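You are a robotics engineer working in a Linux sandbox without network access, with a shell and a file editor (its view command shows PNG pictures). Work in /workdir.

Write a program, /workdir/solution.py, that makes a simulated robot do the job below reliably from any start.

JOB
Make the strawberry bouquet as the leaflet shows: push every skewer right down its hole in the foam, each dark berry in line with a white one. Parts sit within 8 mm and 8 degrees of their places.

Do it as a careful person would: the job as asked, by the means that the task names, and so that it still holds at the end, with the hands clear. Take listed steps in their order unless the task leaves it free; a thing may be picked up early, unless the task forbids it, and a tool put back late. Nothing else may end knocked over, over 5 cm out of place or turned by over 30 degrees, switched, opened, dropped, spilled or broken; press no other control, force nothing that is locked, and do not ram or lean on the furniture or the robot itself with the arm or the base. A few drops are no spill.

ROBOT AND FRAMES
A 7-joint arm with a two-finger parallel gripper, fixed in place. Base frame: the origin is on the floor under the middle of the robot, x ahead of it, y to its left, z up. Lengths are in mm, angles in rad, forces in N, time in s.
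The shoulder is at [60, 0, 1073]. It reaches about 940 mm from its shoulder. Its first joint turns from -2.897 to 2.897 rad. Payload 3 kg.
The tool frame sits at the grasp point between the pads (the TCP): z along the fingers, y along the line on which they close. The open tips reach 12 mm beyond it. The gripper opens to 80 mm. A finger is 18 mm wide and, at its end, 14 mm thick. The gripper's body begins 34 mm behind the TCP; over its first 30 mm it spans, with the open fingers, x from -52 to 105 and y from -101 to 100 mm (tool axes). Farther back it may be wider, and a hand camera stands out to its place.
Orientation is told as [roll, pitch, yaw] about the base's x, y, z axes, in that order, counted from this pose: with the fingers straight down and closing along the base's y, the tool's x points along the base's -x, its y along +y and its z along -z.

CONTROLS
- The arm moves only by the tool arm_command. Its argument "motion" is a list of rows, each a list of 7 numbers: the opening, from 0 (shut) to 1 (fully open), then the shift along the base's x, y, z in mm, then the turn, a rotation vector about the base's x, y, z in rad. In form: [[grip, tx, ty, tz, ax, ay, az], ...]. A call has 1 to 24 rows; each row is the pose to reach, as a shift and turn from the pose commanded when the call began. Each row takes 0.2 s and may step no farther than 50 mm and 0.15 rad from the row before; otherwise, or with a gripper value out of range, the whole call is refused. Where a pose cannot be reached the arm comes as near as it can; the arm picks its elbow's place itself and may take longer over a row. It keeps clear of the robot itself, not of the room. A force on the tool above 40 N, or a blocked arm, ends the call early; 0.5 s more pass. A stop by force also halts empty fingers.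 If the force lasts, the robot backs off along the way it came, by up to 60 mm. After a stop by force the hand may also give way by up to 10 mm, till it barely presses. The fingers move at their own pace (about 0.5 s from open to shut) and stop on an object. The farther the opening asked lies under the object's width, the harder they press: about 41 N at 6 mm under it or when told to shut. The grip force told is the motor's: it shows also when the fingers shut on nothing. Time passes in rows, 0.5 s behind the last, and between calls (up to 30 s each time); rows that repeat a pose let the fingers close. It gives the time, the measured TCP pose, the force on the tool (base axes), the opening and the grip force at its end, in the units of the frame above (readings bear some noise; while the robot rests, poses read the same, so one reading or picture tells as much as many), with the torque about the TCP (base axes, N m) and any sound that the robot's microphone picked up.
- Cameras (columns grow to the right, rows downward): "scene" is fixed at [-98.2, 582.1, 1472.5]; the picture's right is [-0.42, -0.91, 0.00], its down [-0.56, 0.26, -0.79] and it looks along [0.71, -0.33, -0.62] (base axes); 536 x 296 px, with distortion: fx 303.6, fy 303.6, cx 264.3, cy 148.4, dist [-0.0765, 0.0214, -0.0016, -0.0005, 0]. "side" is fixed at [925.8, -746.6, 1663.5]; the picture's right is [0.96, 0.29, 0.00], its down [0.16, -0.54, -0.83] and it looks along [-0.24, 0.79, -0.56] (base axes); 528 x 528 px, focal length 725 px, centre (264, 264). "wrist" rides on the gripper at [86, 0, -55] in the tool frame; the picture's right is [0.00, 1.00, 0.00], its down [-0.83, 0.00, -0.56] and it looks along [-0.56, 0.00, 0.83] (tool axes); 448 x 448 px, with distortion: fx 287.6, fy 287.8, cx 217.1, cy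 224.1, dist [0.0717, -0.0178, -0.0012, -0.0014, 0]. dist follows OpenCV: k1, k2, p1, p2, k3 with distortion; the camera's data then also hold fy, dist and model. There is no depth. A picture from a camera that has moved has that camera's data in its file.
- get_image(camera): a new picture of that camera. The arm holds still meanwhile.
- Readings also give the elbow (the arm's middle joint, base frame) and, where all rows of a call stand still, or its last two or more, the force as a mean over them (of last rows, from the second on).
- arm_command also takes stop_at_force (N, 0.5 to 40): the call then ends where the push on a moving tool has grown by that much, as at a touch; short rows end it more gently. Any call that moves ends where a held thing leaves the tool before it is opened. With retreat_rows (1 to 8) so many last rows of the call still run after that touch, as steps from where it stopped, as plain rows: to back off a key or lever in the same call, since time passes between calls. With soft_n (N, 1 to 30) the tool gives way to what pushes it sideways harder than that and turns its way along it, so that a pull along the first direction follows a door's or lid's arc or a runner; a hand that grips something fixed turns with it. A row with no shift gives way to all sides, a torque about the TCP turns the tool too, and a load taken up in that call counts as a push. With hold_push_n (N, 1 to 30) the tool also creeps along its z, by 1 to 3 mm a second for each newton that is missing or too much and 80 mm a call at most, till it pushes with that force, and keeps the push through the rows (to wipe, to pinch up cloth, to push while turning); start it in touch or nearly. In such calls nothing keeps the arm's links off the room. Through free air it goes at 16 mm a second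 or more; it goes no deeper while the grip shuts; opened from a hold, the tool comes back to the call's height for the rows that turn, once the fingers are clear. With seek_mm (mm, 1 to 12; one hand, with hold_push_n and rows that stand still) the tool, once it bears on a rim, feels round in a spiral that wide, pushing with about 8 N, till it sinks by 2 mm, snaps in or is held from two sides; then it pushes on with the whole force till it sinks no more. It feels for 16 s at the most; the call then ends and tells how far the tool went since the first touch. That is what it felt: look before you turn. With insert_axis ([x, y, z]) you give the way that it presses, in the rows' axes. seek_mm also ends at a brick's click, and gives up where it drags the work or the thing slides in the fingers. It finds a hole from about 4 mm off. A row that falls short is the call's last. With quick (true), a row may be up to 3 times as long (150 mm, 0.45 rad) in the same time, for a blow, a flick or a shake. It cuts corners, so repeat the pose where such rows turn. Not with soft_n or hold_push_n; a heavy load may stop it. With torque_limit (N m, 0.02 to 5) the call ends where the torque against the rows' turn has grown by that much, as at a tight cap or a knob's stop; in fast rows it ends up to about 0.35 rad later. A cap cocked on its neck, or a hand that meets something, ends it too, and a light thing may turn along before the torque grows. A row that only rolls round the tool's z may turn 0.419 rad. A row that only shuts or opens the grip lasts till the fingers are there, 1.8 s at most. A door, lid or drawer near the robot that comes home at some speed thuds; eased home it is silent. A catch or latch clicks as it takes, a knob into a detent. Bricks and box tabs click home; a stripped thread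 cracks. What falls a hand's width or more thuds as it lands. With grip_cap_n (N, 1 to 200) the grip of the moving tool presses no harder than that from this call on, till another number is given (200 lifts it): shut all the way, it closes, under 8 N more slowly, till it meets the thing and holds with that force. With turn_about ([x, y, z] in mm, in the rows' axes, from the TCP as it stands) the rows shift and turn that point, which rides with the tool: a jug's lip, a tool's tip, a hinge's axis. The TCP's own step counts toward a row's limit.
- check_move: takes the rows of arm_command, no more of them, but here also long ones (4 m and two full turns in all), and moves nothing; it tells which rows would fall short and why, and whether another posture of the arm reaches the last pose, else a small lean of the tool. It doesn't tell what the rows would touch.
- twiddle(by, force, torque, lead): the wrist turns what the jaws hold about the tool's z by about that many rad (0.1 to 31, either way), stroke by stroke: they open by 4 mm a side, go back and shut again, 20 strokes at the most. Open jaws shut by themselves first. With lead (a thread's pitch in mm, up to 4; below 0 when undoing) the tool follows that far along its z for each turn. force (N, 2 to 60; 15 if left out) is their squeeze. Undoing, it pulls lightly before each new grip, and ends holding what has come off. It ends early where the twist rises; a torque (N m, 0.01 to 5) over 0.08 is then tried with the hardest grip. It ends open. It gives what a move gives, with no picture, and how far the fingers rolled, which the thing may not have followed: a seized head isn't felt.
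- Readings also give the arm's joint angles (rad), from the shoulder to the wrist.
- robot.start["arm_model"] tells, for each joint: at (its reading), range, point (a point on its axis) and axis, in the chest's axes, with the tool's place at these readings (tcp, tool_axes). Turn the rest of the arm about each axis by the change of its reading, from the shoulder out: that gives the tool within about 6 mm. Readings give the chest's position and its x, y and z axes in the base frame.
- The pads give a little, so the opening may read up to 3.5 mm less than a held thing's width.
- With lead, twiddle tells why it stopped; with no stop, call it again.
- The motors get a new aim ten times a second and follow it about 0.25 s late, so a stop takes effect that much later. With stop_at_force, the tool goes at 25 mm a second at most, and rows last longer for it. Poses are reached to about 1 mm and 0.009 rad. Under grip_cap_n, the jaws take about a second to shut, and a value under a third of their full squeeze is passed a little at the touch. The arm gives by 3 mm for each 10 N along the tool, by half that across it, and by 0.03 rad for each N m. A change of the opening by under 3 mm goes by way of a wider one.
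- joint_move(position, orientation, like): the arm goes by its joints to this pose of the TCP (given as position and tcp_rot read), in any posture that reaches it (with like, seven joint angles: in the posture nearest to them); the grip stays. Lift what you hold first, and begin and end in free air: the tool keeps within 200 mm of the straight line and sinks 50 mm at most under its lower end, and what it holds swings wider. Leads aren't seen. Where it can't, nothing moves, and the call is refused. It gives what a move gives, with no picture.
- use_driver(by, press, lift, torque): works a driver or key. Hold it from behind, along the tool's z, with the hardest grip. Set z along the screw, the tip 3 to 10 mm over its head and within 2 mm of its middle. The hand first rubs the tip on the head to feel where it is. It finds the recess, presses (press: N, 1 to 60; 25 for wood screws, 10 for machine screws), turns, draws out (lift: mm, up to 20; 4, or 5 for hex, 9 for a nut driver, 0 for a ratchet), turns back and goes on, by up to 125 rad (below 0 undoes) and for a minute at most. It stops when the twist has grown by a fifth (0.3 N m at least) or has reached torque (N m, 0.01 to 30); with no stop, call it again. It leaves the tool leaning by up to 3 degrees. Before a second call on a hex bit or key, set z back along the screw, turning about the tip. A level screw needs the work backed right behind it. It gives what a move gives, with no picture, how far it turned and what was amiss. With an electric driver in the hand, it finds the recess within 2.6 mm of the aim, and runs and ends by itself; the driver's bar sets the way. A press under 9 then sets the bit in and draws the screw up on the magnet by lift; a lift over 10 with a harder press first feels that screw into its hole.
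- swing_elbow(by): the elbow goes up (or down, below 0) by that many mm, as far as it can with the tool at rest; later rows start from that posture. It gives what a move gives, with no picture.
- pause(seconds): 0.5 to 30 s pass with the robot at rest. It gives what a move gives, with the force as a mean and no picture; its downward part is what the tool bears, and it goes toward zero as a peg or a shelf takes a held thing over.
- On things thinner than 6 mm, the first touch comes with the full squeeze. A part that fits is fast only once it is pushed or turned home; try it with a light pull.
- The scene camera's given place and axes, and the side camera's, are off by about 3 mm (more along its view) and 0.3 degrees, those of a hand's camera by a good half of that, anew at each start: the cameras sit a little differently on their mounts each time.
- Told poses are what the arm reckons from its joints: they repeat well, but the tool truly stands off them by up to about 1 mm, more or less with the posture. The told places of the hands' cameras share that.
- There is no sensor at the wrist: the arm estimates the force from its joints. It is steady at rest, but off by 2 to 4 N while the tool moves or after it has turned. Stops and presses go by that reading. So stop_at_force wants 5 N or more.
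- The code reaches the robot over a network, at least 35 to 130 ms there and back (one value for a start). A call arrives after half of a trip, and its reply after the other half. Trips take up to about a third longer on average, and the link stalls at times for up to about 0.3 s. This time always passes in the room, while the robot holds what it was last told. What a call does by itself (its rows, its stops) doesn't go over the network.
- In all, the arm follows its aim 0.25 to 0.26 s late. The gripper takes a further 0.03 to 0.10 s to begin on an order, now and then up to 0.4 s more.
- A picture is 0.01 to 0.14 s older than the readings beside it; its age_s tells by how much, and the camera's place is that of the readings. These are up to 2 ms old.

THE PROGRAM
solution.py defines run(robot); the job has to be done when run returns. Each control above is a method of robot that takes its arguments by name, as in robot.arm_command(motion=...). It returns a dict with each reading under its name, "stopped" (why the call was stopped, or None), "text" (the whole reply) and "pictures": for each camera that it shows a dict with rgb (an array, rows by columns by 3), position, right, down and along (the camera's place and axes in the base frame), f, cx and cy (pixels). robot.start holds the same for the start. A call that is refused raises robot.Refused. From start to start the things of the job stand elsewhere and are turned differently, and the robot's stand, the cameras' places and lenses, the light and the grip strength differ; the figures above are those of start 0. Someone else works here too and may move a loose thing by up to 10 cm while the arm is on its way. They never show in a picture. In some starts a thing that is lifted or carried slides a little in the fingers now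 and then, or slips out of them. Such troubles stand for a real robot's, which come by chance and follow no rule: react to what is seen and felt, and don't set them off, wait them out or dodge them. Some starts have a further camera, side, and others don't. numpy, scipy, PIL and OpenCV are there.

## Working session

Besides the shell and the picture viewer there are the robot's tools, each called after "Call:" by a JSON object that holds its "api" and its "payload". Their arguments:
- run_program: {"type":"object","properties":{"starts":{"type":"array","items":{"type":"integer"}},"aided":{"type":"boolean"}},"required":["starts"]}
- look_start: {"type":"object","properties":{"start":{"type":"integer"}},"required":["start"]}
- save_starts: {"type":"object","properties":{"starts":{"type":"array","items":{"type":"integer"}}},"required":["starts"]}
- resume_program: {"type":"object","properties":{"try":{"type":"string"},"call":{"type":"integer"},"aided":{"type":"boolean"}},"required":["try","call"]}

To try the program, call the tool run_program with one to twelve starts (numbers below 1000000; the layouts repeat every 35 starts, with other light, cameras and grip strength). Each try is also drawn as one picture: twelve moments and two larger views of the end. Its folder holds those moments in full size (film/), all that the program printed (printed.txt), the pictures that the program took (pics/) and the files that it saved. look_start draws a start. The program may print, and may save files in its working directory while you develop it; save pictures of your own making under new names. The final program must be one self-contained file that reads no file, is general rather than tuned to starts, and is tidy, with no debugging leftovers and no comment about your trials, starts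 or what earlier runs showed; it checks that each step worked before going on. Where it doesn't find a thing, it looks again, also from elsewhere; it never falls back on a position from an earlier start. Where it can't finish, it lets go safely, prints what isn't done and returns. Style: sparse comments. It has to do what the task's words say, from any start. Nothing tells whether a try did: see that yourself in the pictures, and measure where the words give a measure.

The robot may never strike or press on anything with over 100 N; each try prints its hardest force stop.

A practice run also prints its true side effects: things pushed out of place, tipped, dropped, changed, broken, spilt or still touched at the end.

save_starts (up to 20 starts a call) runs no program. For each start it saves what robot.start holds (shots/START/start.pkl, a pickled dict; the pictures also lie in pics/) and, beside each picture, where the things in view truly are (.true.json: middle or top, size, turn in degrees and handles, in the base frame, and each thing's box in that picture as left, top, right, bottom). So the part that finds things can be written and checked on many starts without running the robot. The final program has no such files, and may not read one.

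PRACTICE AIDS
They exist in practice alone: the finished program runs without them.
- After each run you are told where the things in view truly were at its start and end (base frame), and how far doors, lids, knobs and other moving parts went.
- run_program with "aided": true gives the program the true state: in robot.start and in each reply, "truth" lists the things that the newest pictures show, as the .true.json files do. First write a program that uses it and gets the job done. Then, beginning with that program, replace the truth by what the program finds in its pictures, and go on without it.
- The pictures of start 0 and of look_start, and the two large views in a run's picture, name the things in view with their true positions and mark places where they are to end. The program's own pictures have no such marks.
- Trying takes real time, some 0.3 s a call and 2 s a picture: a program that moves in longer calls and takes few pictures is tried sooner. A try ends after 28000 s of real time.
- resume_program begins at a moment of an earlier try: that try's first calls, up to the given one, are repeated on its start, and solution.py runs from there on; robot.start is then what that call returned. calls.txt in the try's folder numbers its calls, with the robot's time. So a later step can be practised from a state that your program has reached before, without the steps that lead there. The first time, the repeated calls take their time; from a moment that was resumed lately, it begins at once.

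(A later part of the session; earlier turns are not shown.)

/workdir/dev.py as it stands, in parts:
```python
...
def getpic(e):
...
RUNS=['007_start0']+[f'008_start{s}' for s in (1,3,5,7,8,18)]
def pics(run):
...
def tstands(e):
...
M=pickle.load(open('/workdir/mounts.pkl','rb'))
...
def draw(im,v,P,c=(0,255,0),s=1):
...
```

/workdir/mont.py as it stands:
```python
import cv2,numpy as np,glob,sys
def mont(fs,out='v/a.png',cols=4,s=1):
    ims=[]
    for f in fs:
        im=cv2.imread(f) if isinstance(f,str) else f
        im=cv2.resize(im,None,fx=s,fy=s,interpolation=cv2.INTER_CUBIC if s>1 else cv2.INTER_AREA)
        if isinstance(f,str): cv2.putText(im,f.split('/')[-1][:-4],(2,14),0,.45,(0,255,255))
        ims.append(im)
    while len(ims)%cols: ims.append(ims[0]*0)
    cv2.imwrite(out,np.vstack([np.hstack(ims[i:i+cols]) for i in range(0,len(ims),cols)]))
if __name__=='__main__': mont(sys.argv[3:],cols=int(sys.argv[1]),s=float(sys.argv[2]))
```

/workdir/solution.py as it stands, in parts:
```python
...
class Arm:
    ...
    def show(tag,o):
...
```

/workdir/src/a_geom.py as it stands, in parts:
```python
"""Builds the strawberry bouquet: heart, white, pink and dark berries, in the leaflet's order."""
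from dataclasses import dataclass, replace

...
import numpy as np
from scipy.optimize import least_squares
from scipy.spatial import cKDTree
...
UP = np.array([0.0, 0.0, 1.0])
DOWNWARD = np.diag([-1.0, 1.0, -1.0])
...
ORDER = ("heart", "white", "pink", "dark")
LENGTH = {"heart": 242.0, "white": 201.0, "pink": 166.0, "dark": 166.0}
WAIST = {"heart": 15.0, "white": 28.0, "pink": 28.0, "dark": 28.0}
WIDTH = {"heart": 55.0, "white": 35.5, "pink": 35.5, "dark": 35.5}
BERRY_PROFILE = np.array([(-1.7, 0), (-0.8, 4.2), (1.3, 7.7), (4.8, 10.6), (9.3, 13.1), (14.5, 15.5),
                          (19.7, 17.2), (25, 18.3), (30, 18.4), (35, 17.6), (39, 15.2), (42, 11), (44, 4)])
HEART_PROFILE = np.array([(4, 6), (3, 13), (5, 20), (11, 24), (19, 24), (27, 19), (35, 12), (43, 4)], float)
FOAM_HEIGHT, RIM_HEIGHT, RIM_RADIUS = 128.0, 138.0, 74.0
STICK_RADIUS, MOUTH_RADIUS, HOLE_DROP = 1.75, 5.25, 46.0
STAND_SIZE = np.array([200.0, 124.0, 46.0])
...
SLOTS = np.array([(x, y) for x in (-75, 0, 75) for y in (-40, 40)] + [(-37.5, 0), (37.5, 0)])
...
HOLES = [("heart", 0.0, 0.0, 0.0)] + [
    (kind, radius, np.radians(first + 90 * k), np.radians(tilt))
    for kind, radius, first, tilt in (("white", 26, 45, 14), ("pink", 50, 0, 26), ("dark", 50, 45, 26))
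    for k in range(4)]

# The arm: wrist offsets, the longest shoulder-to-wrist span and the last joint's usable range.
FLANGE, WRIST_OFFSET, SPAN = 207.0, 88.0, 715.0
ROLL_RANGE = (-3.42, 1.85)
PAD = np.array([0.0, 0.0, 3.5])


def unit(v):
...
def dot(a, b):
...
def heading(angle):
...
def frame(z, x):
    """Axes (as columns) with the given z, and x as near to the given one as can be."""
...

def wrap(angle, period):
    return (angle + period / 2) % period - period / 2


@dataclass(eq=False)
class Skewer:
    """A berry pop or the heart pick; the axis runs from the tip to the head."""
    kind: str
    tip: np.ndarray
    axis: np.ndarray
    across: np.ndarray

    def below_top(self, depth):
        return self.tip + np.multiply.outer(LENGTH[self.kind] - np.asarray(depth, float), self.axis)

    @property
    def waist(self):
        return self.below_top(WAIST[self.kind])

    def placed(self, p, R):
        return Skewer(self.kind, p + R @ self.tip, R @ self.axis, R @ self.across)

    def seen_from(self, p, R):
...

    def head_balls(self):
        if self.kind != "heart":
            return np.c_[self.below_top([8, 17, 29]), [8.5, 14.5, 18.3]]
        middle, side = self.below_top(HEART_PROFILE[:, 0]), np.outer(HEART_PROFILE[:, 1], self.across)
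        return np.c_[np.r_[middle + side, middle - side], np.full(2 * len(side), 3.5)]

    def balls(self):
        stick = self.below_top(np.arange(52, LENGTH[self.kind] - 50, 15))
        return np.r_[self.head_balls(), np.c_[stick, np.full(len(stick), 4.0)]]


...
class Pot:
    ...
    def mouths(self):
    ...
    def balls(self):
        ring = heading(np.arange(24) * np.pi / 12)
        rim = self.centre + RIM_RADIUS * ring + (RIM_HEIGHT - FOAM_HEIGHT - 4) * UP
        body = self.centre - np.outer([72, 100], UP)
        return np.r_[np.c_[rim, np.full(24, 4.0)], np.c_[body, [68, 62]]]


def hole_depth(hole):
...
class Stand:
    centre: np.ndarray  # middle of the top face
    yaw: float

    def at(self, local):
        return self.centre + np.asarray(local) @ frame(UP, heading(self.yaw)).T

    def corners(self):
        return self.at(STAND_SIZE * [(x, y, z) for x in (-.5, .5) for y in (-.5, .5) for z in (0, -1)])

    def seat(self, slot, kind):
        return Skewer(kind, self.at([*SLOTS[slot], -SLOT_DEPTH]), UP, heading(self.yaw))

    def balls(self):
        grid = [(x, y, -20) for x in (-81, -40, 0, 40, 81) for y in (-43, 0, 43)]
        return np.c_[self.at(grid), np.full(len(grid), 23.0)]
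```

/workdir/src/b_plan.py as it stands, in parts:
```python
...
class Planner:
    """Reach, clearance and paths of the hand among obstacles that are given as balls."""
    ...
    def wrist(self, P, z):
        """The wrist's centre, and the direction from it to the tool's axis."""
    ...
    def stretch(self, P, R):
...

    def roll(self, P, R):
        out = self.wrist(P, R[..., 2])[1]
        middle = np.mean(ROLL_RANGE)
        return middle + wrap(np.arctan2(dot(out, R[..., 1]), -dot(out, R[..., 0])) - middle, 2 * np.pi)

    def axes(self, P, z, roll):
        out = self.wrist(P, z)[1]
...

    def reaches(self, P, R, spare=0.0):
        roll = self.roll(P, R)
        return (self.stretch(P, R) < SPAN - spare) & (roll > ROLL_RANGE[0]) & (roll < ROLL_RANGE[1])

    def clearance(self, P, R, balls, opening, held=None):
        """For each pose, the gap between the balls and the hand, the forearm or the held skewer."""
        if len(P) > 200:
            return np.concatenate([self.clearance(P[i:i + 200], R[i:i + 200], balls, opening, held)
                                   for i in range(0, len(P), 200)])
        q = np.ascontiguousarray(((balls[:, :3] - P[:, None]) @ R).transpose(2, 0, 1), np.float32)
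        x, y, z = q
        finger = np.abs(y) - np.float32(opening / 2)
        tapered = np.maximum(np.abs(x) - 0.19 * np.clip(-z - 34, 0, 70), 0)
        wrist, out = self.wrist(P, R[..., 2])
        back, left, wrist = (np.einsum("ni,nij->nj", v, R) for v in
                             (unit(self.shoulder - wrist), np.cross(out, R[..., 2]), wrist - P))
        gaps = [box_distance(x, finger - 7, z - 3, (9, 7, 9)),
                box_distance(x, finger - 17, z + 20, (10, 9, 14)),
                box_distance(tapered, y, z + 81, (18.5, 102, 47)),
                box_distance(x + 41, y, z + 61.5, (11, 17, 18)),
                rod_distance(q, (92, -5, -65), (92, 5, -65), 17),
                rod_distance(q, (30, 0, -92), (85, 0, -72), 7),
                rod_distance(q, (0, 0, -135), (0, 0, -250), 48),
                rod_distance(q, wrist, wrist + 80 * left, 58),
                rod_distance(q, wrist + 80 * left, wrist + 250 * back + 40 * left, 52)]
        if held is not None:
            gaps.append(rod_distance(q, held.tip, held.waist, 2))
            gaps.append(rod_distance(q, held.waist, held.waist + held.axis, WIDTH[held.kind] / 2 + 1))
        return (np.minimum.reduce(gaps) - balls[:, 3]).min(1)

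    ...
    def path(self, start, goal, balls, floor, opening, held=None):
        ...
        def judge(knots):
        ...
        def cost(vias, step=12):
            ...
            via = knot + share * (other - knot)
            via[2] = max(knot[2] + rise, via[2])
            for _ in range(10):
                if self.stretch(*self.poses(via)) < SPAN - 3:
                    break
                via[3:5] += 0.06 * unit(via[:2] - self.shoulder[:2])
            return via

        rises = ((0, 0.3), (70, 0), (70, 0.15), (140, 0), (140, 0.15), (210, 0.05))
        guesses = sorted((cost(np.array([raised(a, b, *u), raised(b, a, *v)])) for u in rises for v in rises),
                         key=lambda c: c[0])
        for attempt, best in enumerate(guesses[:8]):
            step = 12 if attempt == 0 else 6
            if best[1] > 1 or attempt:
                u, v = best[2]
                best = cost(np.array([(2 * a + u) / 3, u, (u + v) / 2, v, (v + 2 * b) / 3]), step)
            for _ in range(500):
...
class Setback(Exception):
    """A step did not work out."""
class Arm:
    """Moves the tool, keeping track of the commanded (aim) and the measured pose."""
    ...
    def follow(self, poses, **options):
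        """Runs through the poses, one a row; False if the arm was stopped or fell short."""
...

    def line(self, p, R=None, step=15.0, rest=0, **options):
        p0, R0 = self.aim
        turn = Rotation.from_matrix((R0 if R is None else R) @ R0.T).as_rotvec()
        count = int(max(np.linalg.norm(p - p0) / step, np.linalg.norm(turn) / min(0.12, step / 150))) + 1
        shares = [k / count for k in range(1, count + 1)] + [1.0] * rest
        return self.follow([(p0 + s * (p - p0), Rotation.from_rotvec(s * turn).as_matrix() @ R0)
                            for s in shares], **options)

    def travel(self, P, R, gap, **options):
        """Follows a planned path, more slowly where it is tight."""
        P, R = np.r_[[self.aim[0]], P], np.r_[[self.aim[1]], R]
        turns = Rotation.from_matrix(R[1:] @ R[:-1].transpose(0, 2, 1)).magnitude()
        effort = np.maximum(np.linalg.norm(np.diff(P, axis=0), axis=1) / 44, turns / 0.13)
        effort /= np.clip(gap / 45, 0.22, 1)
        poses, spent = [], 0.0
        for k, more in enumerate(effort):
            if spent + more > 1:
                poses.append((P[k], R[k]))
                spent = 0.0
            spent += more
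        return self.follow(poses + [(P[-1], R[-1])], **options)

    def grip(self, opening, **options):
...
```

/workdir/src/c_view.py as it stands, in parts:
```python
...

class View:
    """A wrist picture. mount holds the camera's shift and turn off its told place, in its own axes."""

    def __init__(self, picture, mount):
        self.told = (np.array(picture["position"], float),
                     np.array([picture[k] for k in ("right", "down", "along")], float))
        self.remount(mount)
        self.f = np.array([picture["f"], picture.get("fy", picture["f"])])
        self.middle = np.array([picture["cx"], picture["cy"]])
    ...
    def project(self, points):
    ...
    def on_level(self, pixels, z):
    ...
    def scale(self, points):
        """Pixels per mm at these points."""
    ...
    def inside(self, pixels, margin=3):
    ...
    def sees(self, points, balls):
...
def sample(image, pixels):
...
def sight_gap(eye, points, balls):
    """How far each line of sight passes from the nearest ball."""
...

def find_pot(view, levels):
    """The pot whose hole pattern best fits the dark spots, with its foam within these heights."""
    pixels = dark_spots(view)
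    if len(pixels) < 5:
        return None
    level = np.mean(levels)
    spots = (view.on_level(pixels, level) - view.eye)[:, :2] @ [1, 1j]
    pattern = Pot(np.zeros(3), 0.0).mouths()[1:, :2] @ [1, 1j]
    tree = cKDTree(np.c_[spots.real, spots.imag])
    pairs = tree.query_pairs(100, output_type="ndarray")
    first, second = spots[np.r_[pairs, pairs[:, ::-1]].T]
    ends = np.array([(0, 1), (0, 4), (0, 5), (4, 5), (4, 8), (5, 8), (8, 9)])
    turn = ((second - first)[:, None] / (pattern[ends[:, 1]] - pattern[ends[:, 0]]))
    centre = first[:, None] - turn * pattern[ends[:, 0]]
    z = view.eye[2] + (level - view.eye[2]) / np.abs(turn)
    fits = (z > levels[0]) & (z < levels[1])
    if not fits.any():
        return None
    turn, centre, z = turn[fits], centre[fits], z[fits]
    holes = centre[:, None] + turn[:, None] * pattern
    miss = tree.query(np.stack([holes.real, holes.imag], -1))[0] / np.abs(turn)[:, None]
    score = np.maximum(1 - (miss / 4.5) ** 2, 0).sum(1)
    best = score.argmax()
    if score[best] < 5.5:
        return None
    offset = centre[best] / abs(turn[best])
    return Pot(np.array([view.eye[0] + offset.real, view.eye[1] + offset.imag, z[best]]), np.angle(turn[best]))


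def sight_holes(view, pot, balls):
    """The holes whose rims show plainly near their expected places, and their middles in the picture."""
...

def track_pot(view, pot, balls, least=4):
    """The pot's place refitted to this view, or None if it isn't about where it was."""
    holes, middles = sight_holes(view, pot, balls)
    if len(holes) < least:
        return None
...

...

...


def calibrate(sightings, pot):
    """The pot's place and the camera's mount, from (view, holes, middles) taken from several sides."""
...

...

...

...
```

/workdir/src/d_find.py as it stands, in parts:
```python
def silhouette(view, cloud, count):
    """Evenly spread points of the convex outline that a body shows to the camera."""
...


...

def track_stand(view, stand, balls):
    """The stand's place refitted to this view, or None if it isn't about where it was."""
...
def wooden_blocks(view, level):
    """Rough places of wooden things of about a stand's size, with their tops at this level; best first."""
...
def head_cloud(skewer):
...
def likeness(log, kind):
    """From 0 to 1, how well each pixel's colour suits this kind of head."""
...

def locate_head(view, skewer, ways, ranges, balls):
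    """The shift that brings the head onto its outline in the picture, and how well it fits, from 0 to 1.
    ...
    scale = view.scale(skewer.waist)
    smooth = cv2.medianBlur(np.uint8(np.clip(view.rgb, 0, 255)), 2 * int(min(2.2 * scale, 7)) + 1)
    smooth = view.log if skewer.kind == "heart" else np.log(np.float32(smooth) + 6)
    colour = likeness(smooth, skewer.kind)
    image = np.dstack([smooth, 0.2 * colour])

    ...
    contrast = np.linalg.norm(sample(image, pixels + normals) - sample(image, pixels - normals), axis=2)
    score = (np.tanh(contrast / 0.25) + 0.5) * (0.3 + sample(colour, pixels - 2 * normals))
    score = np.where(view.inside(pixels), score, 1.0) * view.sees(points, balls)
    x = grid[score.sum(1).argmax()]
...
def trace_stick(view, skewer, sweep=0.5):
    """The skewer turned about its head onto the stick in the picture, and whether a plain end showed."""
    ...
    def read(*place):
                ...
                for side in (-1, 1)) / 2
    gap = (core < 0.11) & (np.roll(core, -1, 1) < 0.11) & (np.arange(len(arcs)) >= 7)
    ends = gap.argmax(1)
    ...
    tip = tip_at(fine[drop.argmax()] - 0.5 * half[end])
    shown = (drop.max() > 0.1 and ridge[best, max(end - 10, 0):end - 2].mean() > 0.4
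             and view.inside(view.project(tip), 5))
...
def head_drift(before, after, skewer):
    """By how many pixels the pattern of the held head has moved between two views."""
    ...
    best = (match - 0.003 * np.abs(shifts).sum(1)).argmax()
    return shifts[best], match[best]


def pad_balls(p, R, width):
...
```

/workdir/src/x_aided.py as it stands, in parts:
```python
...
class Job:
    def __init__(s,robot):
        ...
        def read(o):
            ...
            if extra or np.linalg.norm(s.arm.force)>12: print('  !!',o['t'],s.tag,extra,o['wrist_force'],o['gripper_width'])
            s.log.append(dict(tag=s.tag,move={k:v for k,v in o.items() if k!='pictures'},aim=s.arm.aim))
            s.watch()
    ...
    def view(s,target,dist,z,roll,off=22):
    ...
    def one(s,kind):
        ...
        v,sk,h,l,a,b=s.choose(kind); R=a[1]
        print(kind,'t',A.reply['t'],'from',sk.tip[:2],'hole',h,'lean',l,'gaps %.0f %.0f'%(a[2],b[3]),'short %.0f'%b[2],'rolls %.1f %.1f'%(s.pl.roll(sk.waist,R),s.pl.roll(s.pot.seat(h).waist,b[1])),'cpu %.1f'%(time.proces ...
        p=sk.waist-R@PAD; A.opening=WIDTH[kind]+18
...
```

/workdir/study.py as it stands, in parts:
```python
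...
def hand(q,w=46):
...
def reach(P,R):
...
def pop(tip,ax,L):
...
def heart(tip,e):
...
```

View /workdir/v/a.png

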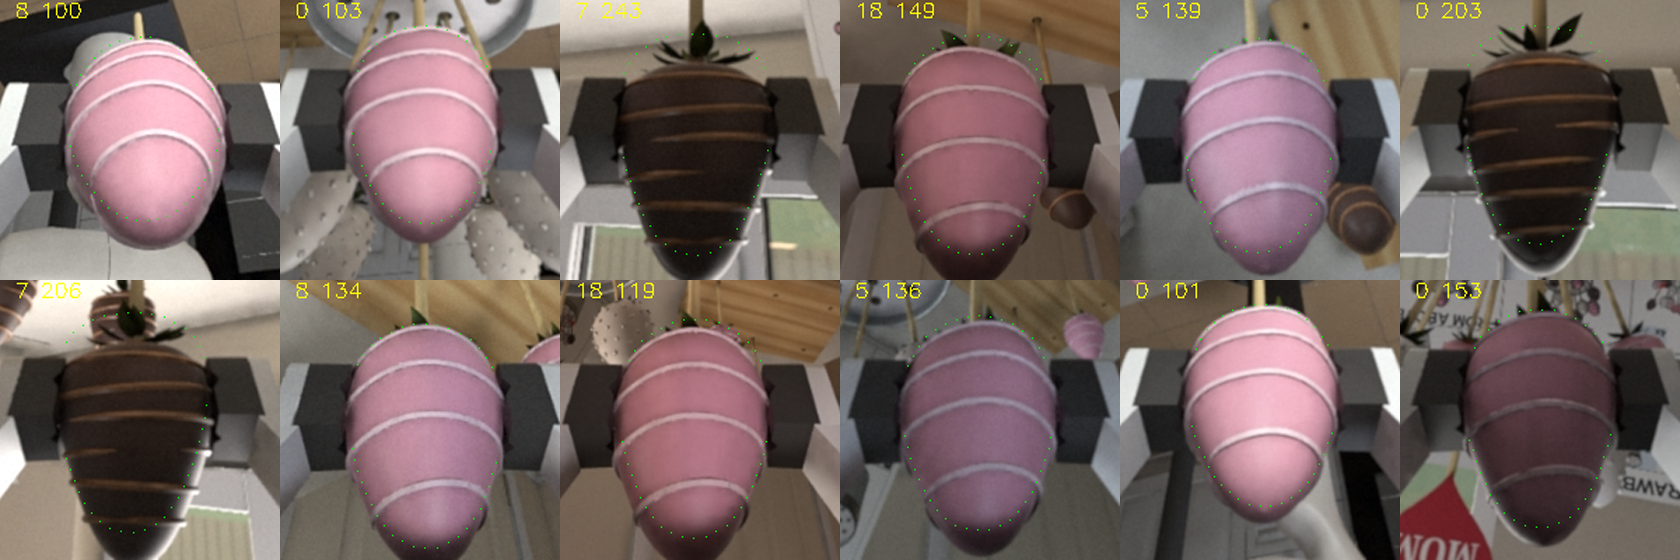

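```bash
cd /workdir && python3 - <<'E'
s=open('src/a_geom.py').read()
s=s.replace('(42, 11), (44, 4)])','(41.2, 11), (42.5, 4)])')
open('src/a_geom.py','w').write(s)
s=open('src/d_find.py').read()
s=s.replace('''    score = (np.tanh(contrast / 0.25) + 0.5) * (0.3 + sample(colour, pixels - 2 * normals))
    score = np.where(view.inside(pixels), score, 1.0) * view.sees(points, balls)''','''    inner, outer = (sample(colour, pixels + side * 1.5 * normals) for side in (-1, 1))
    score = np.tanh(contrast / 0.25) * (0.3 + 0.7 * inner) + K[0] * (inner - outer)
    score = np.where(view.inside(pixels), score, K[1]) * view.sees(points, balls)''').replace('0.2 * colour]','K[2] * colour]').replace('min(2.2 * scale, 7)','min(K[3] * scale, 7)')
s="import os\nK=eval(os.environ.get('K','[.5,.7,.2,2.2]'))\n"+s
open('src/d_find.py','w').write(s)
E
for K in "[.5,.7,.2,2.2]" "[.25,.6,.2,2.2]" "[.8,.8,.4,2.2]" "[.5,.7,.4,1.6]"; do echo $K; K=$K python3 t5.py look,pre,lifted; done
```

```text
[.5,.7,.2,2.2]
heart 21 [ 0.16 -1.37 -1.06  0.44] [0.21 0.39 1.05 0.05] [0.74 2.05 2.64 0.51] 0.3384643542913743
white 82 [ 0.   -0.73  0.51  0.65] [0.42 0.45 0.99 0.11] [0.98 1.84 3.01 0.87] 0.375
pink 75 [ 0.19 -0.47 -0.15  0.73] [0.39 0.69 0.96 0.11] [1.05 1.88 3.25 0.95] 0.4918032786885246
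dark 66 [ 0.16 -0.4  -0.04  0.67] [0.38 0.69 1.18 0.15] [0.98 1.72 4.36 0.92] 0.4079947439107028
[.25,.6,.2,2.2]
heart 21 [ 0.16 -1.37 -1.06  0.44] [0.21 0.39 1.05 0.05] [0.74 2.05 2.64 0.51] 0.3384643542913743
white 82 [ 0.   -0.73  0.51  0.65] [0.41 0.45 0.99 0.11] [0.98 1.84 3.01 0.87] 0.375
pink 75 [ 0.18 -0.5  -0.22  0.74] [0.39 0.69 1.05 0.11] [1.05 1.88 3.7  0.95] 0.4918032786885246
dark 66 [ 0.16 -0.39 -0.1   0.67] [0.38 0.69 1.28 0.15] [0.98 1.72 4.36 0.92] 0.4079947439107028
[.8,.8,.4,2.2]
heart 21 [ 0.16 -1.42 -0.93  0.44] [0.24 0.34 1.08 0.05] [0.76 2.05 2.7  0.54] 0.3182421875
white 82 [ 0.   -0.72  0.51  0.65] [0.42 0.46 0.98 0.11] [0.98 1.84 2.99 0.87] 0.40625
pink 75 [ 0.16 -0.62 -0.27  0.74] [0.38 0.71 0.98 0.11] [1.09 2.22 3.1  0.95] 0.484375
dark 66 [ 0.17 -0.47  0.13  0.68] [0.41 0.7  1.11 0.16] [0.97 1.85 4.24 0.96] 0.37254901960784315
[.5,.7,.4,1.6]
heart 21 [ 0.15 -1.42 -0.92  0.44] [0.24 0.34 1.11 0.05] [0.76 2.05 2.7  0.54] 0.3182421875
white 82 [ 0.01 -0.73  0.52  0.67] [0.36 0.5  0.87 0.11] [0.87 1.99 3.12 0.85] 0.375
pink 75 [ 0.17 -0.62 -0.21  0.75] [0.37 0.69 0.95 0.11] [0.98 2.04 3.46 0.94] 0.5230769230769231
dark 66 [ 0.11 -0.48  0.09  0.68] [0.37 0.71 1.27 0.17] [1.08 1.6  5.95 0.94] 0.30260141098752935
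```

```bash
cd /workdir && python3 - <<'E'
s=open('src/d_find.py').read()
s=s[s.index('def silhouette'):]
for i,k in enumerate(['0.7','0.8','0.35','2']): s=s.replace(f'K[{i}]',k)
open('src/d_find.py','w').write(s)
E
cat > t6.py <<'E'
from dev import *
ims=[];out=[];D={}
for run in RUNS:
  prev=None
  for e in pics(run):
    if e['tag'] in ('lifted','look','pre','in') and e['width']>10:
        v=View(getpic(e),M[run][0]); sk=Skewer(**e['held']).placed(e['p'],e['R']); R=e['R']
        c=sk.below_top(LENGTH[sk.kind]/2); T=min(e['truth'],key=lambda t:np.linalg.norm(t['centre']-c)); dv=R.T@(T['centre']-c)
        if e['tag']!='lifted' and prev:
            sh,m=head_drift(prev[0],v,sk); ch=np.linalg.norm(dv-prev[1])
            if ch>2.2: print(run[9:],e['i'],e['tag'],sk.kind,'slip',frame(sk.axis,R[:,1]).T@R@(dv-prev[1]),sh,round(m,2))
            else: D.setdefault((e['tag'],sk.kind),[]).append([*abs(sh),m])
        prev=(v,dv)
        if e['tag']!='look' or np.linalg.norm(dv)>2.5: continue
        W=frame(sk.axis,R[:,1]).T
        k,shown=trace_stick(v,sk); im=getpic(e)['rgb'][:,:,::-1].copy(); err=50
        if k: draw(im,v,k.tip,(0,0,255))
        if shown: out.append(W@(k.below_top(LENGTH[k.kind]/2)-T['centre'])); err=np.linalg.norm(out[-1])
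        cv2.putText(im,run[9:]+' '+str(e['i'])+' %.0f'%err,(170,290),0,.4,(0,255,255))
        ims.append((err,im[:300,170:270]))
out=np.array(out); print(len(out),len(ims),out.mean(0),out.std(0),abs(out).max(0))
for k in sorted(D): o=np.array(D[k]); print(k,len(o),np.median(o,0),o.max(0)[:2],o.min(0)[2].round(2))
ims.sort(key=lambda a:-a[0])
mont([a[1] for a in ims[:12]],cols=12,s=1.4)
E
python3 t6.py
```

```text
0 167 look dark slip [-3.65 -1.22 -0.95] [ 3.5  -3.75] 0.57
0 173 in dark slip [-1.6   1.6   0.11] [0.5 0. ] 0.72
0 191 pre dark slip [ 6.6  -2.06  0.28] [-4.    4.25] 0.32
0 194 in dark slip [ 1.52 29.1   9.62] [2.5 6. ] 0.07
1 176 pre dark slip [ 0.3  -3.07  0.3 ] [-0.5 -4. ] 0.74
3 104 look pink slip [ 2.26 -0.11  0.06] [ 0.5  -0.25] 0.52
3 159 look pink slip [-2.95  0.34 -0.59] [ 3.   -2.75] 0.74
3 220 pre dark slip [-1.04 -3.06 -0.39] [ 0.5  -3.25] 0.57
3 239 pre dark slip [ 2.02 -0.84 -0.32] [-3.5  0.5] 0.83
5 118 look pink slip [ 1.67 -1.45  0.24] [-2.    0.25] 0.48
5 194 pre dark slip [-4.16  2.27 -0.19] [4.  4.5] 0.47
7 113 look pink slip [0.98 2.03 0.04] [-0.5   4.25] 0.66
7 155 look pink slip [ 1.78 -1.71 -0.96] [-2.5 -2.5] 0.65
7 249 pre dark slip [ 0.11 -2.81  0.33] [ 0.5 -3.5] 0.6
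69 80 [ 0.04 -0.31 -0.21] [0.38 0.38 0.37] [0.89 1.11 1.02]
('in', 'dark') 22 [0.5  0.38 0.61] [4. 6.] 0.04
('in', 'heart') 7 [0.   0.   0.93] [0. 0.] 0.91
('in', 'pink') 28 [0.   0.5  0.82] [1.   1.75] 0.28
('in', 'white') 27 [0.   0.5  0.84] [1.  2.5] 0.68
('look', 'dark') 24 [0.5  0.5  0.77] [2.5 1. ] 0.61
('look', 'heart') 7 [0.   0.   0.91] [0. 0.] 0.85
('look', 'pink') 23 [0.5  0.25 0.8 ] [2.5 2. ] 0.38
('look', 'white') 27 [0.5  0.5  0.72] [1.5  2.25] 0.37
('pre', 'dark') 26 [0.   0.12 0.89] [2.5  2.25] 0.63
('pre', 'heart') 7 [0.   0.   0.94] [0. 0.] 0.91
('pre', 'pink') 35 [0.5  0.75 0.73] [3.  2.5] 0.43
('pre', 'white') 29 [0.5  0.5  0.73] [3.5  2.75] 0.31
```

View /workdir/v/a.png

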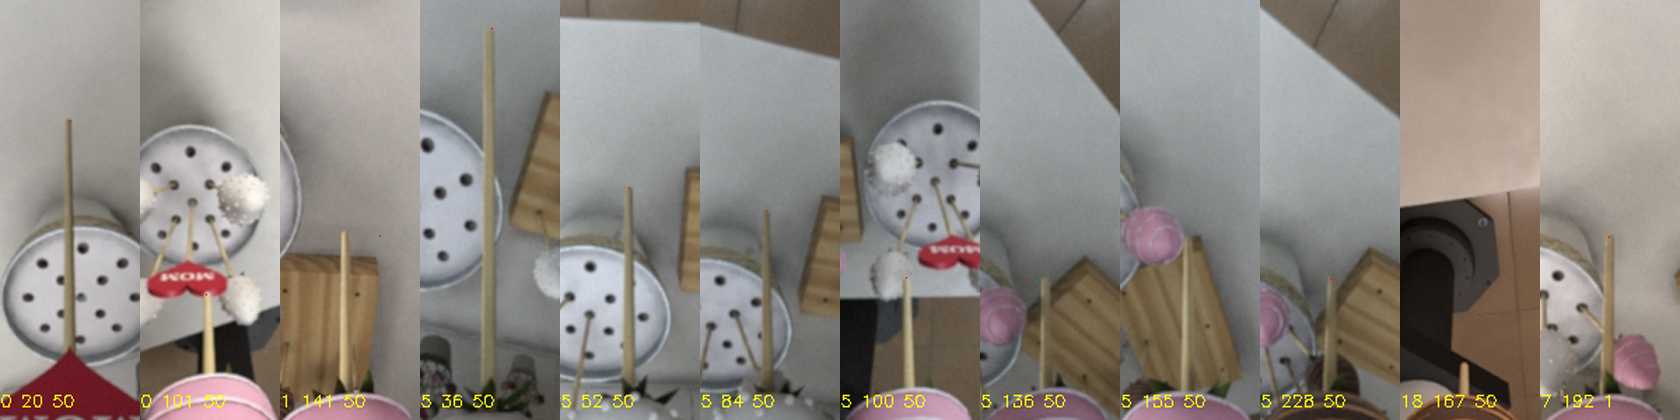

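```bash
cd /workdir && cat > sv.py <<'E'
from dev import *
D={}
for run in RUNS[1:6]:
    L=pickle.load(open(f'runs/{run}/log.pkl','rb'))
    Mv=[e for e in L if 'move' in e]
    for a,b in zip(Mv,Mv[1:]):
        m=a['move']; p=np.array(m['position']); R=Rotation.from_euler('xyz',m['tcp_rot']).as_matrix()@DOWNWARD; P,Q=b['aim']
        D.setdefault(a['tag'],[]).append([*(p+R[:,2]*140-P-Q[:,2]*140),*(Rotation.from_matrix(R@Q.T).as_rotvec()*1000)])
    for a,b in zip(L,L[1:]):
        if 'move' in a and 'pic' in b: D.setdefault('cam'+b['tag'],[]).append(b['R'].T@(b['pic']['position']-b['p']))
for k in ('tohole','enter','push','down','campre','camlook','campregrasp'): print(k,np.mean(D[k],0),np.std(D[k],0),np.abs(D[k]).max(0))
print(Mv[20]['move']['text'])
for s in range(35):
    import json
    T=json.load(open(f'shots/{s}/pics/000_scene.true.json'))['things']
    if len(T)<14: print(s,'few'); continue
    A,B=tstands(dict(truth=T)); d=B.centre-A.centre; a=np.degrees(np.arctan2(d[1],d[0]))
    print('%d:%.0f/%.0f'%(s,T[0]['yaw']-a,T[1]['yaw']-a),end=' ')
E
python3 sv.py; head -c 600 runs/008_start5/calls.txt; cat runs/008_start5/pics/002_wrist.json
```

```text
tohole [-0.09  0.22  0.03 -0.52 -0.58  0.37] [0.46 0.54 0.46 2.57 2.42 2.89] [1.47 2.   1.18 6.75 6.47 7.76]
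enter [ 0.02  0.17 -0.07 -0.65 -0.13  0.45] [0.45 0.43 0.39 2.08 2.28 2.55] [1.07 1.31 1.15 4.6  8.55 7.76]
push [ 0.29  0.42  2.53  0.08 -1.85  0.54] [0.8  1.07 1.4  2.39 2.68 2.73] [1.91 2.56 6.77 5.82 7.58 8.07]
down [-0.05  0.2  -0.02 -0.18 -0.17 -0.15] [0.47 0.46 0.32 2.77 2.61 2.56] [1.24 1.3  0.95 8.1  8.88 5.36]
campre [ 85.03  -0.04 -55.57] [0.43 0.34 0.31] [86.16  0.99 56.52]
camlook [ 85.03   0.02 -55.69] [0.3  0.33 0.26] [85.73  1.11 56.46]
campregrasp [ 85.12  -0.09 -55.65] [0.34 0.3  0.27] [85.98  1.12 56.45]
t: 54.3
position: [609.8, -590.1, 964.0]
tcp_rot: [0.002, -0.176, -0.229]
wrist_force: [-0.8, -0.6, -3.3]
moment: [-0.21, -0.25, -0.12]
gripper_width: 35.0
finger_force: 16.1
joint angles: [-0.876, 0.909, 0.061, 0.993, 0.061, 1.098, -0.637]
elbow: [256.2, -226.9, 1202.0]
joints allow a turn about the tool's z of: [2.793, -3.142]
chest position: [0.1, 0.0, 1073.0]
chest axes: [[1.0, 0.0, 0.0], [0.0, 1.0, 0.0], [0.0, 0.0, 1.0]]
0:-29/-39 1:16/-2 2:-23/-7 3:6/22 4:7/-6 5:-12/-16 6:-40/-29 7:40/10 8:-8/5 9:17/-26 10:22/23 11:-25/-14 12:35/7 13:17/8 14:-1/36 15:-9/-12 16:36/23 17:17/-23 18:1/-25 19:23/7 20:9/46 21:-13/13 22:20/13 23:-23/-12 24:1/-20 25:-7/10 26:12/-11 27:4/4 28:-19/-22 29:-6/28 30:-20/10 31:-3/26 32:24/17 33:2/-21 34:-3/35 1 2.7 s arm_command
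2 2.8 s get_image
3 5.9 s arm_command
4 6.0 s get_image
5 9.1 s arm_command
6 9.2 s get_image
7 12.3 s arm_command
8 12.5 s get_image
9 15.8 s arm_command
10 15.9 s get_image
11 19.6 s arm_command
12 19.8 s get_image
13 25.5 s arm_command
14 26.8 s arm_command
15 26.9 s get_image
16 28.6 s arm_command
17 30.7 s arm_command
18 32.5 s arm_command
19 32.6 s get_image
20 37.2 s arm_command
21 37.4 s get_image
22 39.3 s arm_command
23 39.4 s get_image
24 41.7 s arm_command
25 43.7 s arm_command
26 43.8 s get_image
27 45.5 s arm_command
28 47.4 s arm_command
29 47.5 s get_image
3{"position": [461.6, -146.7, 1342.4], "right": [0.3408, 0.9402, 0.0003], "down": [0.7762, -0.2815, 0.5642], "along": [0.5305, -0.1921, -0.8257], "f": 287.6, "cx": 217.1, "cy": 224.1, "fy": 287.8, "dist": [0.0717, -0.0178, -0.0012, -0.0014, 0], "model": "radial", "age_s": 0.136}
```

```bash
cd /workdir && cat > sv.py <<'E'
from dev import *
for run in RUNS[1:5]:
    D={}
    L=pickle.load(open(f'runs/{run}/log.pkl','rb'))
    for a,b,c in zip(L,L[1:],L[2:]):
        if 'move' in a and 'pic' in b and 'move' in c and b['tag'] in('pre','look','pregrasp'):
            P,Q=c['aim']; A=np.array([b['pic'][k] for k in('right','down','along')]).T
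            A0=np.array([[0,1,0],[-.829,0,-.559],[-.559,0,.829]]).T
            for n,(p,R) in dict(read=(b['p'],b['R']),aim=(P,Q)).items():
                D.setdefault(n,[]).append([*(R.T@(b['pic']['position']-p)),*Rotation.from_matrix(R.T@A@A0.T).as_rotvec()*1000])
    for k in D: print(k,np.mean(D[k],0),np.std(D[k],0))
E
python3 sv.py
```

```text
read [ 84.92  -0.13 -55.65  -0.72  -4.37  -0.25] [0.34 0.33 0.27 0.87 0.82 0.72]
aim [ 84.93   0.   -55.39  -1.9   -4.61   0.58] [0.45 0.49 0.34 2.84 1.91 2.62]
read [ 85.    -0.18 -55.62  -1.1   -3.35  -0.46] [0.33 0.38 0.27 1.11 1.28 0.76]
aim [ 84.95  -0.08 -55.83  -1.18  -3.31   0.49] [0.4  0.48 0.42 2.14 2.35 2.66]
read [ 85.33   0.09 -55.78   0.45  -4.02   1.61] [0.41 0.29 0.29 0.96 1.13 0.66]
aim [ 85.14   0.19 -55.64   0.5   -4.64   0.55] [0.42 0.47 0.39 2.33 2.67 2.81]
read [ 84.86  -0.08 -55.58  -0.5   -4.44  -1.5 ] [0.27 0.25 0.29 1.16 1.12 1.06]
aim [ 84.68  -0.11 -55.52   0.92  -3.97  -3.37] [0.5  0.45 0.4  2.86 2.64 3.33]
```

```bash
cd /workdir && python3 - <<'E'
s=open('src/a_geom.py').read()
s=s.replace('from dataclasses import dataclass, replace','from dataclasses import dataclass, field, replace')
s=s.replace('from scipy.optimize import least_squares','from scipy.optimize import least_squares, linear_sum_assignment')
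s=s.replace('''FLANGE, WRIST_OFFSET, SPAN = 207.0, 88.0, 715.0
ROLL_RANGE = (-3.42, 1.85)
PAD = np.array([0.0, 0.0, 3.5])
''','''UPPER_ARM, FOREARM, FOREARM_KINK = 326.6, 392.8, 0.212
FLANGE, WRIST_OFFSET, SPAN = 207.0, 88.0, 715.0
ROLL_RANGE = (-3.36, 1.8)
PAD = np.array([0.0, 0.0, 3.5])
CAMERA_PLACE = np.array([85.1, 0.0, -55.6])
NO_BALLS = np.zeros((0, 4))
''').replace('# The arm: wrist offsets,','# The arm: link lengths,')
s=s.replace('''    def balls(self):
        stick = self.below_top(np.arange(52, LENGTH[self.kind] - 50, 15))
        return np.r_[self.head_balls(), np.c_[stick, np.full(len(stick), 4.0)]]
''','''    def balls(self):
        return np.r_[self.head_balls(), balls_at(self.below_top(np.arange(52, LENGTH[self.kind] - 50, 15)), 4)]
''').replace('''        return np.c_[np.r_[middle + side, middle - side], np.full(2 * len(side), 3.5)]''','''        return balls_at(np.r_[middle + side, middle - side], 3.5)''')
s=s.replace('''def wrap(angle, period):
    return (angle + period / 2) % period - period / 2
''','''def wrap(angle, period):
    return (angle + period / 2) % period - period / 2


def bearing_of(v):
    return np.arctan2(v[1], v[0])


def rotation(vector):
    return Rotation.from_rotvec(vector).as_matrix()


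def balls_at(points, radius):
    return np.c_[points, np.broadcast_to(radius, len(points))]


def gripped(kind, lean=0.0, side=1.0):
    """A skewer in the tool's frame, held by its waist, its tip leaning toward the camera's side."""
    axis = -np.array([np.sin(lean), 0, np.cos(lean)])
    return Skewer(kind, PAD - axis * (LENGTH[kind] - WAIST[kind]), axis, np.array([0, side, 0]))
''')
s=s.replace('return np.r_[np.c_[rim, np.full(24, 4.0)], np.c_[body, [68, 62]]]','return np.r_[balls_at(rim, 4), balls_at(body, [68, 62])]')
s=s.replace('return np.c_[self.below_top([8, 17, 29]), [8.5, 14.5, 18.3]]','return balls_at(self.below_top([8, 17, 29]), [9, 15, 18.5])')
s=s.replace('return np.c_[self.at(grid), np.full(len(grid), 23.0)]','return balls_at(self.at(grid), 23)')
s=s.replace('''    centre: np.ndarray  # middle of the top face
    yaw: float
''','''    centre: np.ndarray  # middle of the top face
    yaw: float
    stock: dict = field(default_factory=dict)  # the kind of skewer in each slot
''')
s=s.replace('''    def head_balls(self):''','''    def tool_poses(self, held, spins):
        """The tool's poses that put a held skewer onto this one, turned about its axis by each spin."""
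        R = frame(self.axis, self.across) @ rotation(np.multiply.outer(spins, UP)) @ frame(held.axis, held.across).T
        return self.tip - R @ held.tip, R

    def head_balls(self):''')
open('src/a_geom.py','w').write(s)

s=open('src/c_view.py').read()
s=s[s.index('class View'):]
open('src/c_view.py','w').write(s)

s=open('src/b_plan.py').read()
a=s.index('    def reaches'); b=s.index('    def clearance')
s=s[:a]+'''    def wrist_angles(self, P, R):
        """The last two joints' angles, with the elbow up."""
        z = R[..., 2]
        out = self.wrist(P, z)[1]
        for _ in range(3):
            span = P - FLANGE * z - WRIST_OFFSET * out - self.shoulder
            length = np.clip(np.linalg.norm(span, axis=-1, keepdims=True), 100, UPPER_ARM + FOREARM - 0.1)
            dip = np.arccos((length ** 2 + FOREARM ** 2 - UPPER_ARM ** 2) / (2 * length * FOREARM)) + FOREARM_KINK
            forearm = np.cos(dip) * unit(span) - np.sin(dip) * frame(span, UP)[..., 0]
            side = frame(z, forearm)[..., 0]
            out = side * np.sign(dot(side, out))[..., None]
        return np.arctan2(dot(forearm, out), dot(forearm, z)), self.roll_from(out, R)

    def strain(self, P, R, slack=0.0):
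        """How awkward each pose is for the arm; infinite where it is out of reach."""
        roll, (bend, twist), over = self.roll(P, R), self.wrist_angles(P, R), self.stretch(P, R) - SPAN
        fits = ((over < slack) & (over > 290 - SPAN) & (bend > -0.25)
                & (np.minimum(roll, twist) > ROLL_RANGE[0]) & (np.maximum(roll, twist) < ROLL_RANGE[1]))
        return np.where(fits, 0.4 * np.abs(roll + 0.6) + 15 * np.maximum(0.5 - bend, 0)
                        + 0.05 * np.maximum(over + 20, 0) + 0.7 * np.maximum(over, 0), np.inf)

    def within_reach(self, p, R, pivot):
        """The pose, tipped about the pivot toward the shoulder as far as the arm's reach demands."""
        for _ in range(150):
            if self.stretch(p, R) <= SPAN:
                break
            turn = rotation(0.003 * unit(np.cross(self.wrist(p, R[:, 2])[0] - pivot, self.shoulder - pivot)))
            p, R = pivot + turn @ (p - pivot), turn @ R
        return p, R

    def viewpoint(self, target, distance, z, roll, slant=22):
        """The pose, pointing along z, whose camera has the target so many degrees off that direction."""
        sight = np.array([-np.sin(np.radians(slant)), 0, np.cos(np.radians(slant))])
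        p = target + distance * UP
        for _ in range(4):
            R = self.axes(p, unit(z), roll)
            p = target - R @ (CAMERA_PLACE + distance * sight)
        return self.within_reach(p, R, target)

'''+s[b:]
s=s.replace('''    def roll(self, P, R):
        out = self.wrist(P, R[..., 2])[1]
        middle''','''    def roll(self, P, R):
        return self.roll_from(self.wrist(P, R[..., 2])[1], R)

    @staticmethod
    def roll_from(out, R):
        middle''')
s=s.replace('''        rises = ((0, 0.3), (70, 0)''','''        if cost(np.zeros((0, 6)), 3)[1] <= 1:
            knots = sample([], 3)
            return (*self.poses(knots), judge(knots)[2])
        rises = ((0, 0.3), (70, 0)''')
open('src/b_plan.py','w').write(s)

s=open('src/d_find.py').read()
s=s.replace('drop.max() > 0.1 and ridge[best, max(end - 10, 0):end - 2].mean() > 0.4','drop.max() > 0.055 and ridge[best, max(end - 10, 0):end - 2].mean() > 0.3')
s=s.replace('(core < 0.11) & (np.roll(core, -1, 1) < 0.11)','(core < 0.09) & (np.roll(core, -1, 1) < 0.09)')
s=s.replace('''    return shifts[best], match[best]
''','''    return np.linalg.norm(shifts[best]) if match[best] > 0.25 else np.inf
''')
s+='''def heart_turn(view, heart):
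    """By how much the heart is turned about its stick from the given one, or None if it doesn't show."""
    near = np.zeros(view.grey.shape, np.uint8)
    cv2.circle(near, np.int32(view.project(heart.waist)).tolist(), int(42 * view.scale(heart.waist)), 1, -1)
    pixels = np.argwhere(likeness(view.log, "heart") * near > 0.5)[:, ::-1]
    if len(pixels) < 60:
        return None
    seen = cv2.convexHull(np.float32(pixels))[:, 0]
    ways = heading(np.arange(36) * np.pi / 36)[:, :2].T
    turns = np.radians(np.arange(-90, 90, 0.5))
    errors = []
    for turn in turns:
        cloud = head_cloud(replace(heart, across=rotation(turn * heart.axis) @ heart.across))
        errors.append(np.std(np.ptp(view.project(cloud) @ ways, axis=0) - np.ptp(seen @ ways, axis=0)))
    return turns[np.argmin(errors)]


'''
open('src/d_find.py','w').write(s)
E
cat > src/e_job.py <<'E'
LIFT, HOVER, ENTRY = 56.0, 8.0, 8.0
GRIP_FORCE = 18
# Ways to look at a thing: the tool's lean away from the robot and to the left, and its roll.
OUTLOOKS = ((0, 0, 0.0), (0.3, 0.2, -1.5), (0.1, -0.3, 1.4), (0.35, 0, -3.0), (-0.25, 0, 0.0), (0.1, 0.4, -0.7))


@dataclass(eq=False)
class Option:
    """A way to take or place a skewer; short is how far above its seat the fingers must let go."""
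    cost: float
    spin: float
    short: float = 0.0


class Bench:
    """What is known of the pot, the stands and the skewers, and the choice of grasps among them."""

    def __init__(self, planner):
        self.planner = planner
        self.pot, self.stands, self.filled = None, [], set()

    @property
    def table(self):
        return self.pot.centre[2] - FOAM_HEIGHT

    def free_holes(self, kind):
        return [hole for hole, entry in enumerate(HOLES) if entry[0] == kind and hole not in self.filled]

    def stocked(self, kind=None):
        return [(stand, slot) for stand in self.stands for slot in stand.stock if kind in (None, stand.stock[slot])]

    def skewers(self, without=None):
        return ([self.pot.seat(hole) for hole in self.filled if hole != without]
                + [stand.seat(slot, stand.stock[slot]) for stand, slot in self.stocked() if (stand, slot) != without])

    def heads(self, without=None):
        return np.vstack([NO_BALLS] + [balls_at(s.below_top([20]), 27) if s.kind == "heart" else s.head_balls()
                                       for s in self.skewers(without)])

    def balls(self, without=None):
        return np.vstack([thing.balls() for thing in (self.pot, *self.stands, *self.skewers(without))])

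    def options(self, target, held, balls, opening, rises):
        """For each feasible spin about the target: its strain, and the gaps at these rises along the axis."""
        spins = np.zeros(1) if target.kind == "heart" else np.radians(np.arange(0, 360, 10))
        P, R = target.tool_poses(held, spins)
        strain = np.maximum(self.planner.strain(P, R), self.planner.strain(P + rises[-1] * target.axis, R, 12))
        keep = np.isfinite(strain)
        gaps = np.zeros((0, len(rises))) if not keep.any() else np.stack(
            [self.planner.clearance(P[keep] + rise * target.axis, R[keep], balls, opening) for rise in rises], 1)
        return spins[keep], strain[keep], gaps

    def best_pick(self, target, held, balls):
        spins, strain, gaps = self.options(target, held, balls, WIDTH[target.kind] + 18, [0, LIFT])
        gaps = gaps.min(1)
        costs = strain + 0.7 * np.maximum(18 - gaps, 0) + 2 * np.maximum(6 - gaps, 0)
        return min((Option(c, s) for c, s, gap in zip(costs, spins, gaps) if gap > 1),
                   key=lambda o: o.cost, default=None)

    def best_put(self, hole, held, balls):
        depth = hole_depth(hole)
        rises = [0, depth - 27, depth - 18, depth + HOVER]
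        spins, strain, gaps = self.options(self.pot.seat(hole), held, balls, WIDTH[held.kind] + 10, rises)
        gaps = np.minimum.accumulate(gaps[:, ::-1], 1)[:, :0:-1]
        costs = strain[:, None] + np.maximum(13 - gaps, 0) + 2 * np.maximum(6 - gaps, 0) + [0, 8, 12]
        return min((Option(costs[i, j], spins[i], rises[j]) for i, j in np.argwhere(gaps > 0)),
                   key=lambda o: o.cost, default=None)

    def choose(self, kind):
        """The next skewer of this kind, its grasp, the spin to take it at and its hole; the hardest first."""
        places, holes = self.stocked(kind), self.free_holes(kind)
        costs, plans = np.full((len(places), len(holes)), 1e4), {}
        all_balls, others = self.balls(), [self.balls(place) for place in places]
        in_view = np.degrees(np.arcsin(95 / (LENGTH[kind] - WAIST[kind])))
        for lean in np.arange(-20, in_view - 4, 5):
            awkward = 0.06 * abs(lean) + 0.6 * max(lean - in_view + 13, -10 - lean, 0)
            for side in (1, -1) if kind == "heart" else (1,):
                held = gripped(kind, np.radians(lean), side)
                picks = [self.best_pick(stand.seat(slot, kind), held, balls)
                         for (stand, slot), balls in zip(places, others)]
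                puts = [self.best_put(hole, held, all_balls) for hole in holes]
                for i, j in np.ndindex(costs.shape):
                    if picks[i] and puts[j] and awkward + picks[i].cost + puts[j].cost < costs[i, j]:
                        costs[i, j] = awkward + picks[i].cost + puts[j].cost
                        plans[i, j] = places[i], held, picks[i].spin, holes[j]
        pairs = [pair for pair in zip(*linear_sum_assignment(costs)) if pair in plans]
        if not pairs:
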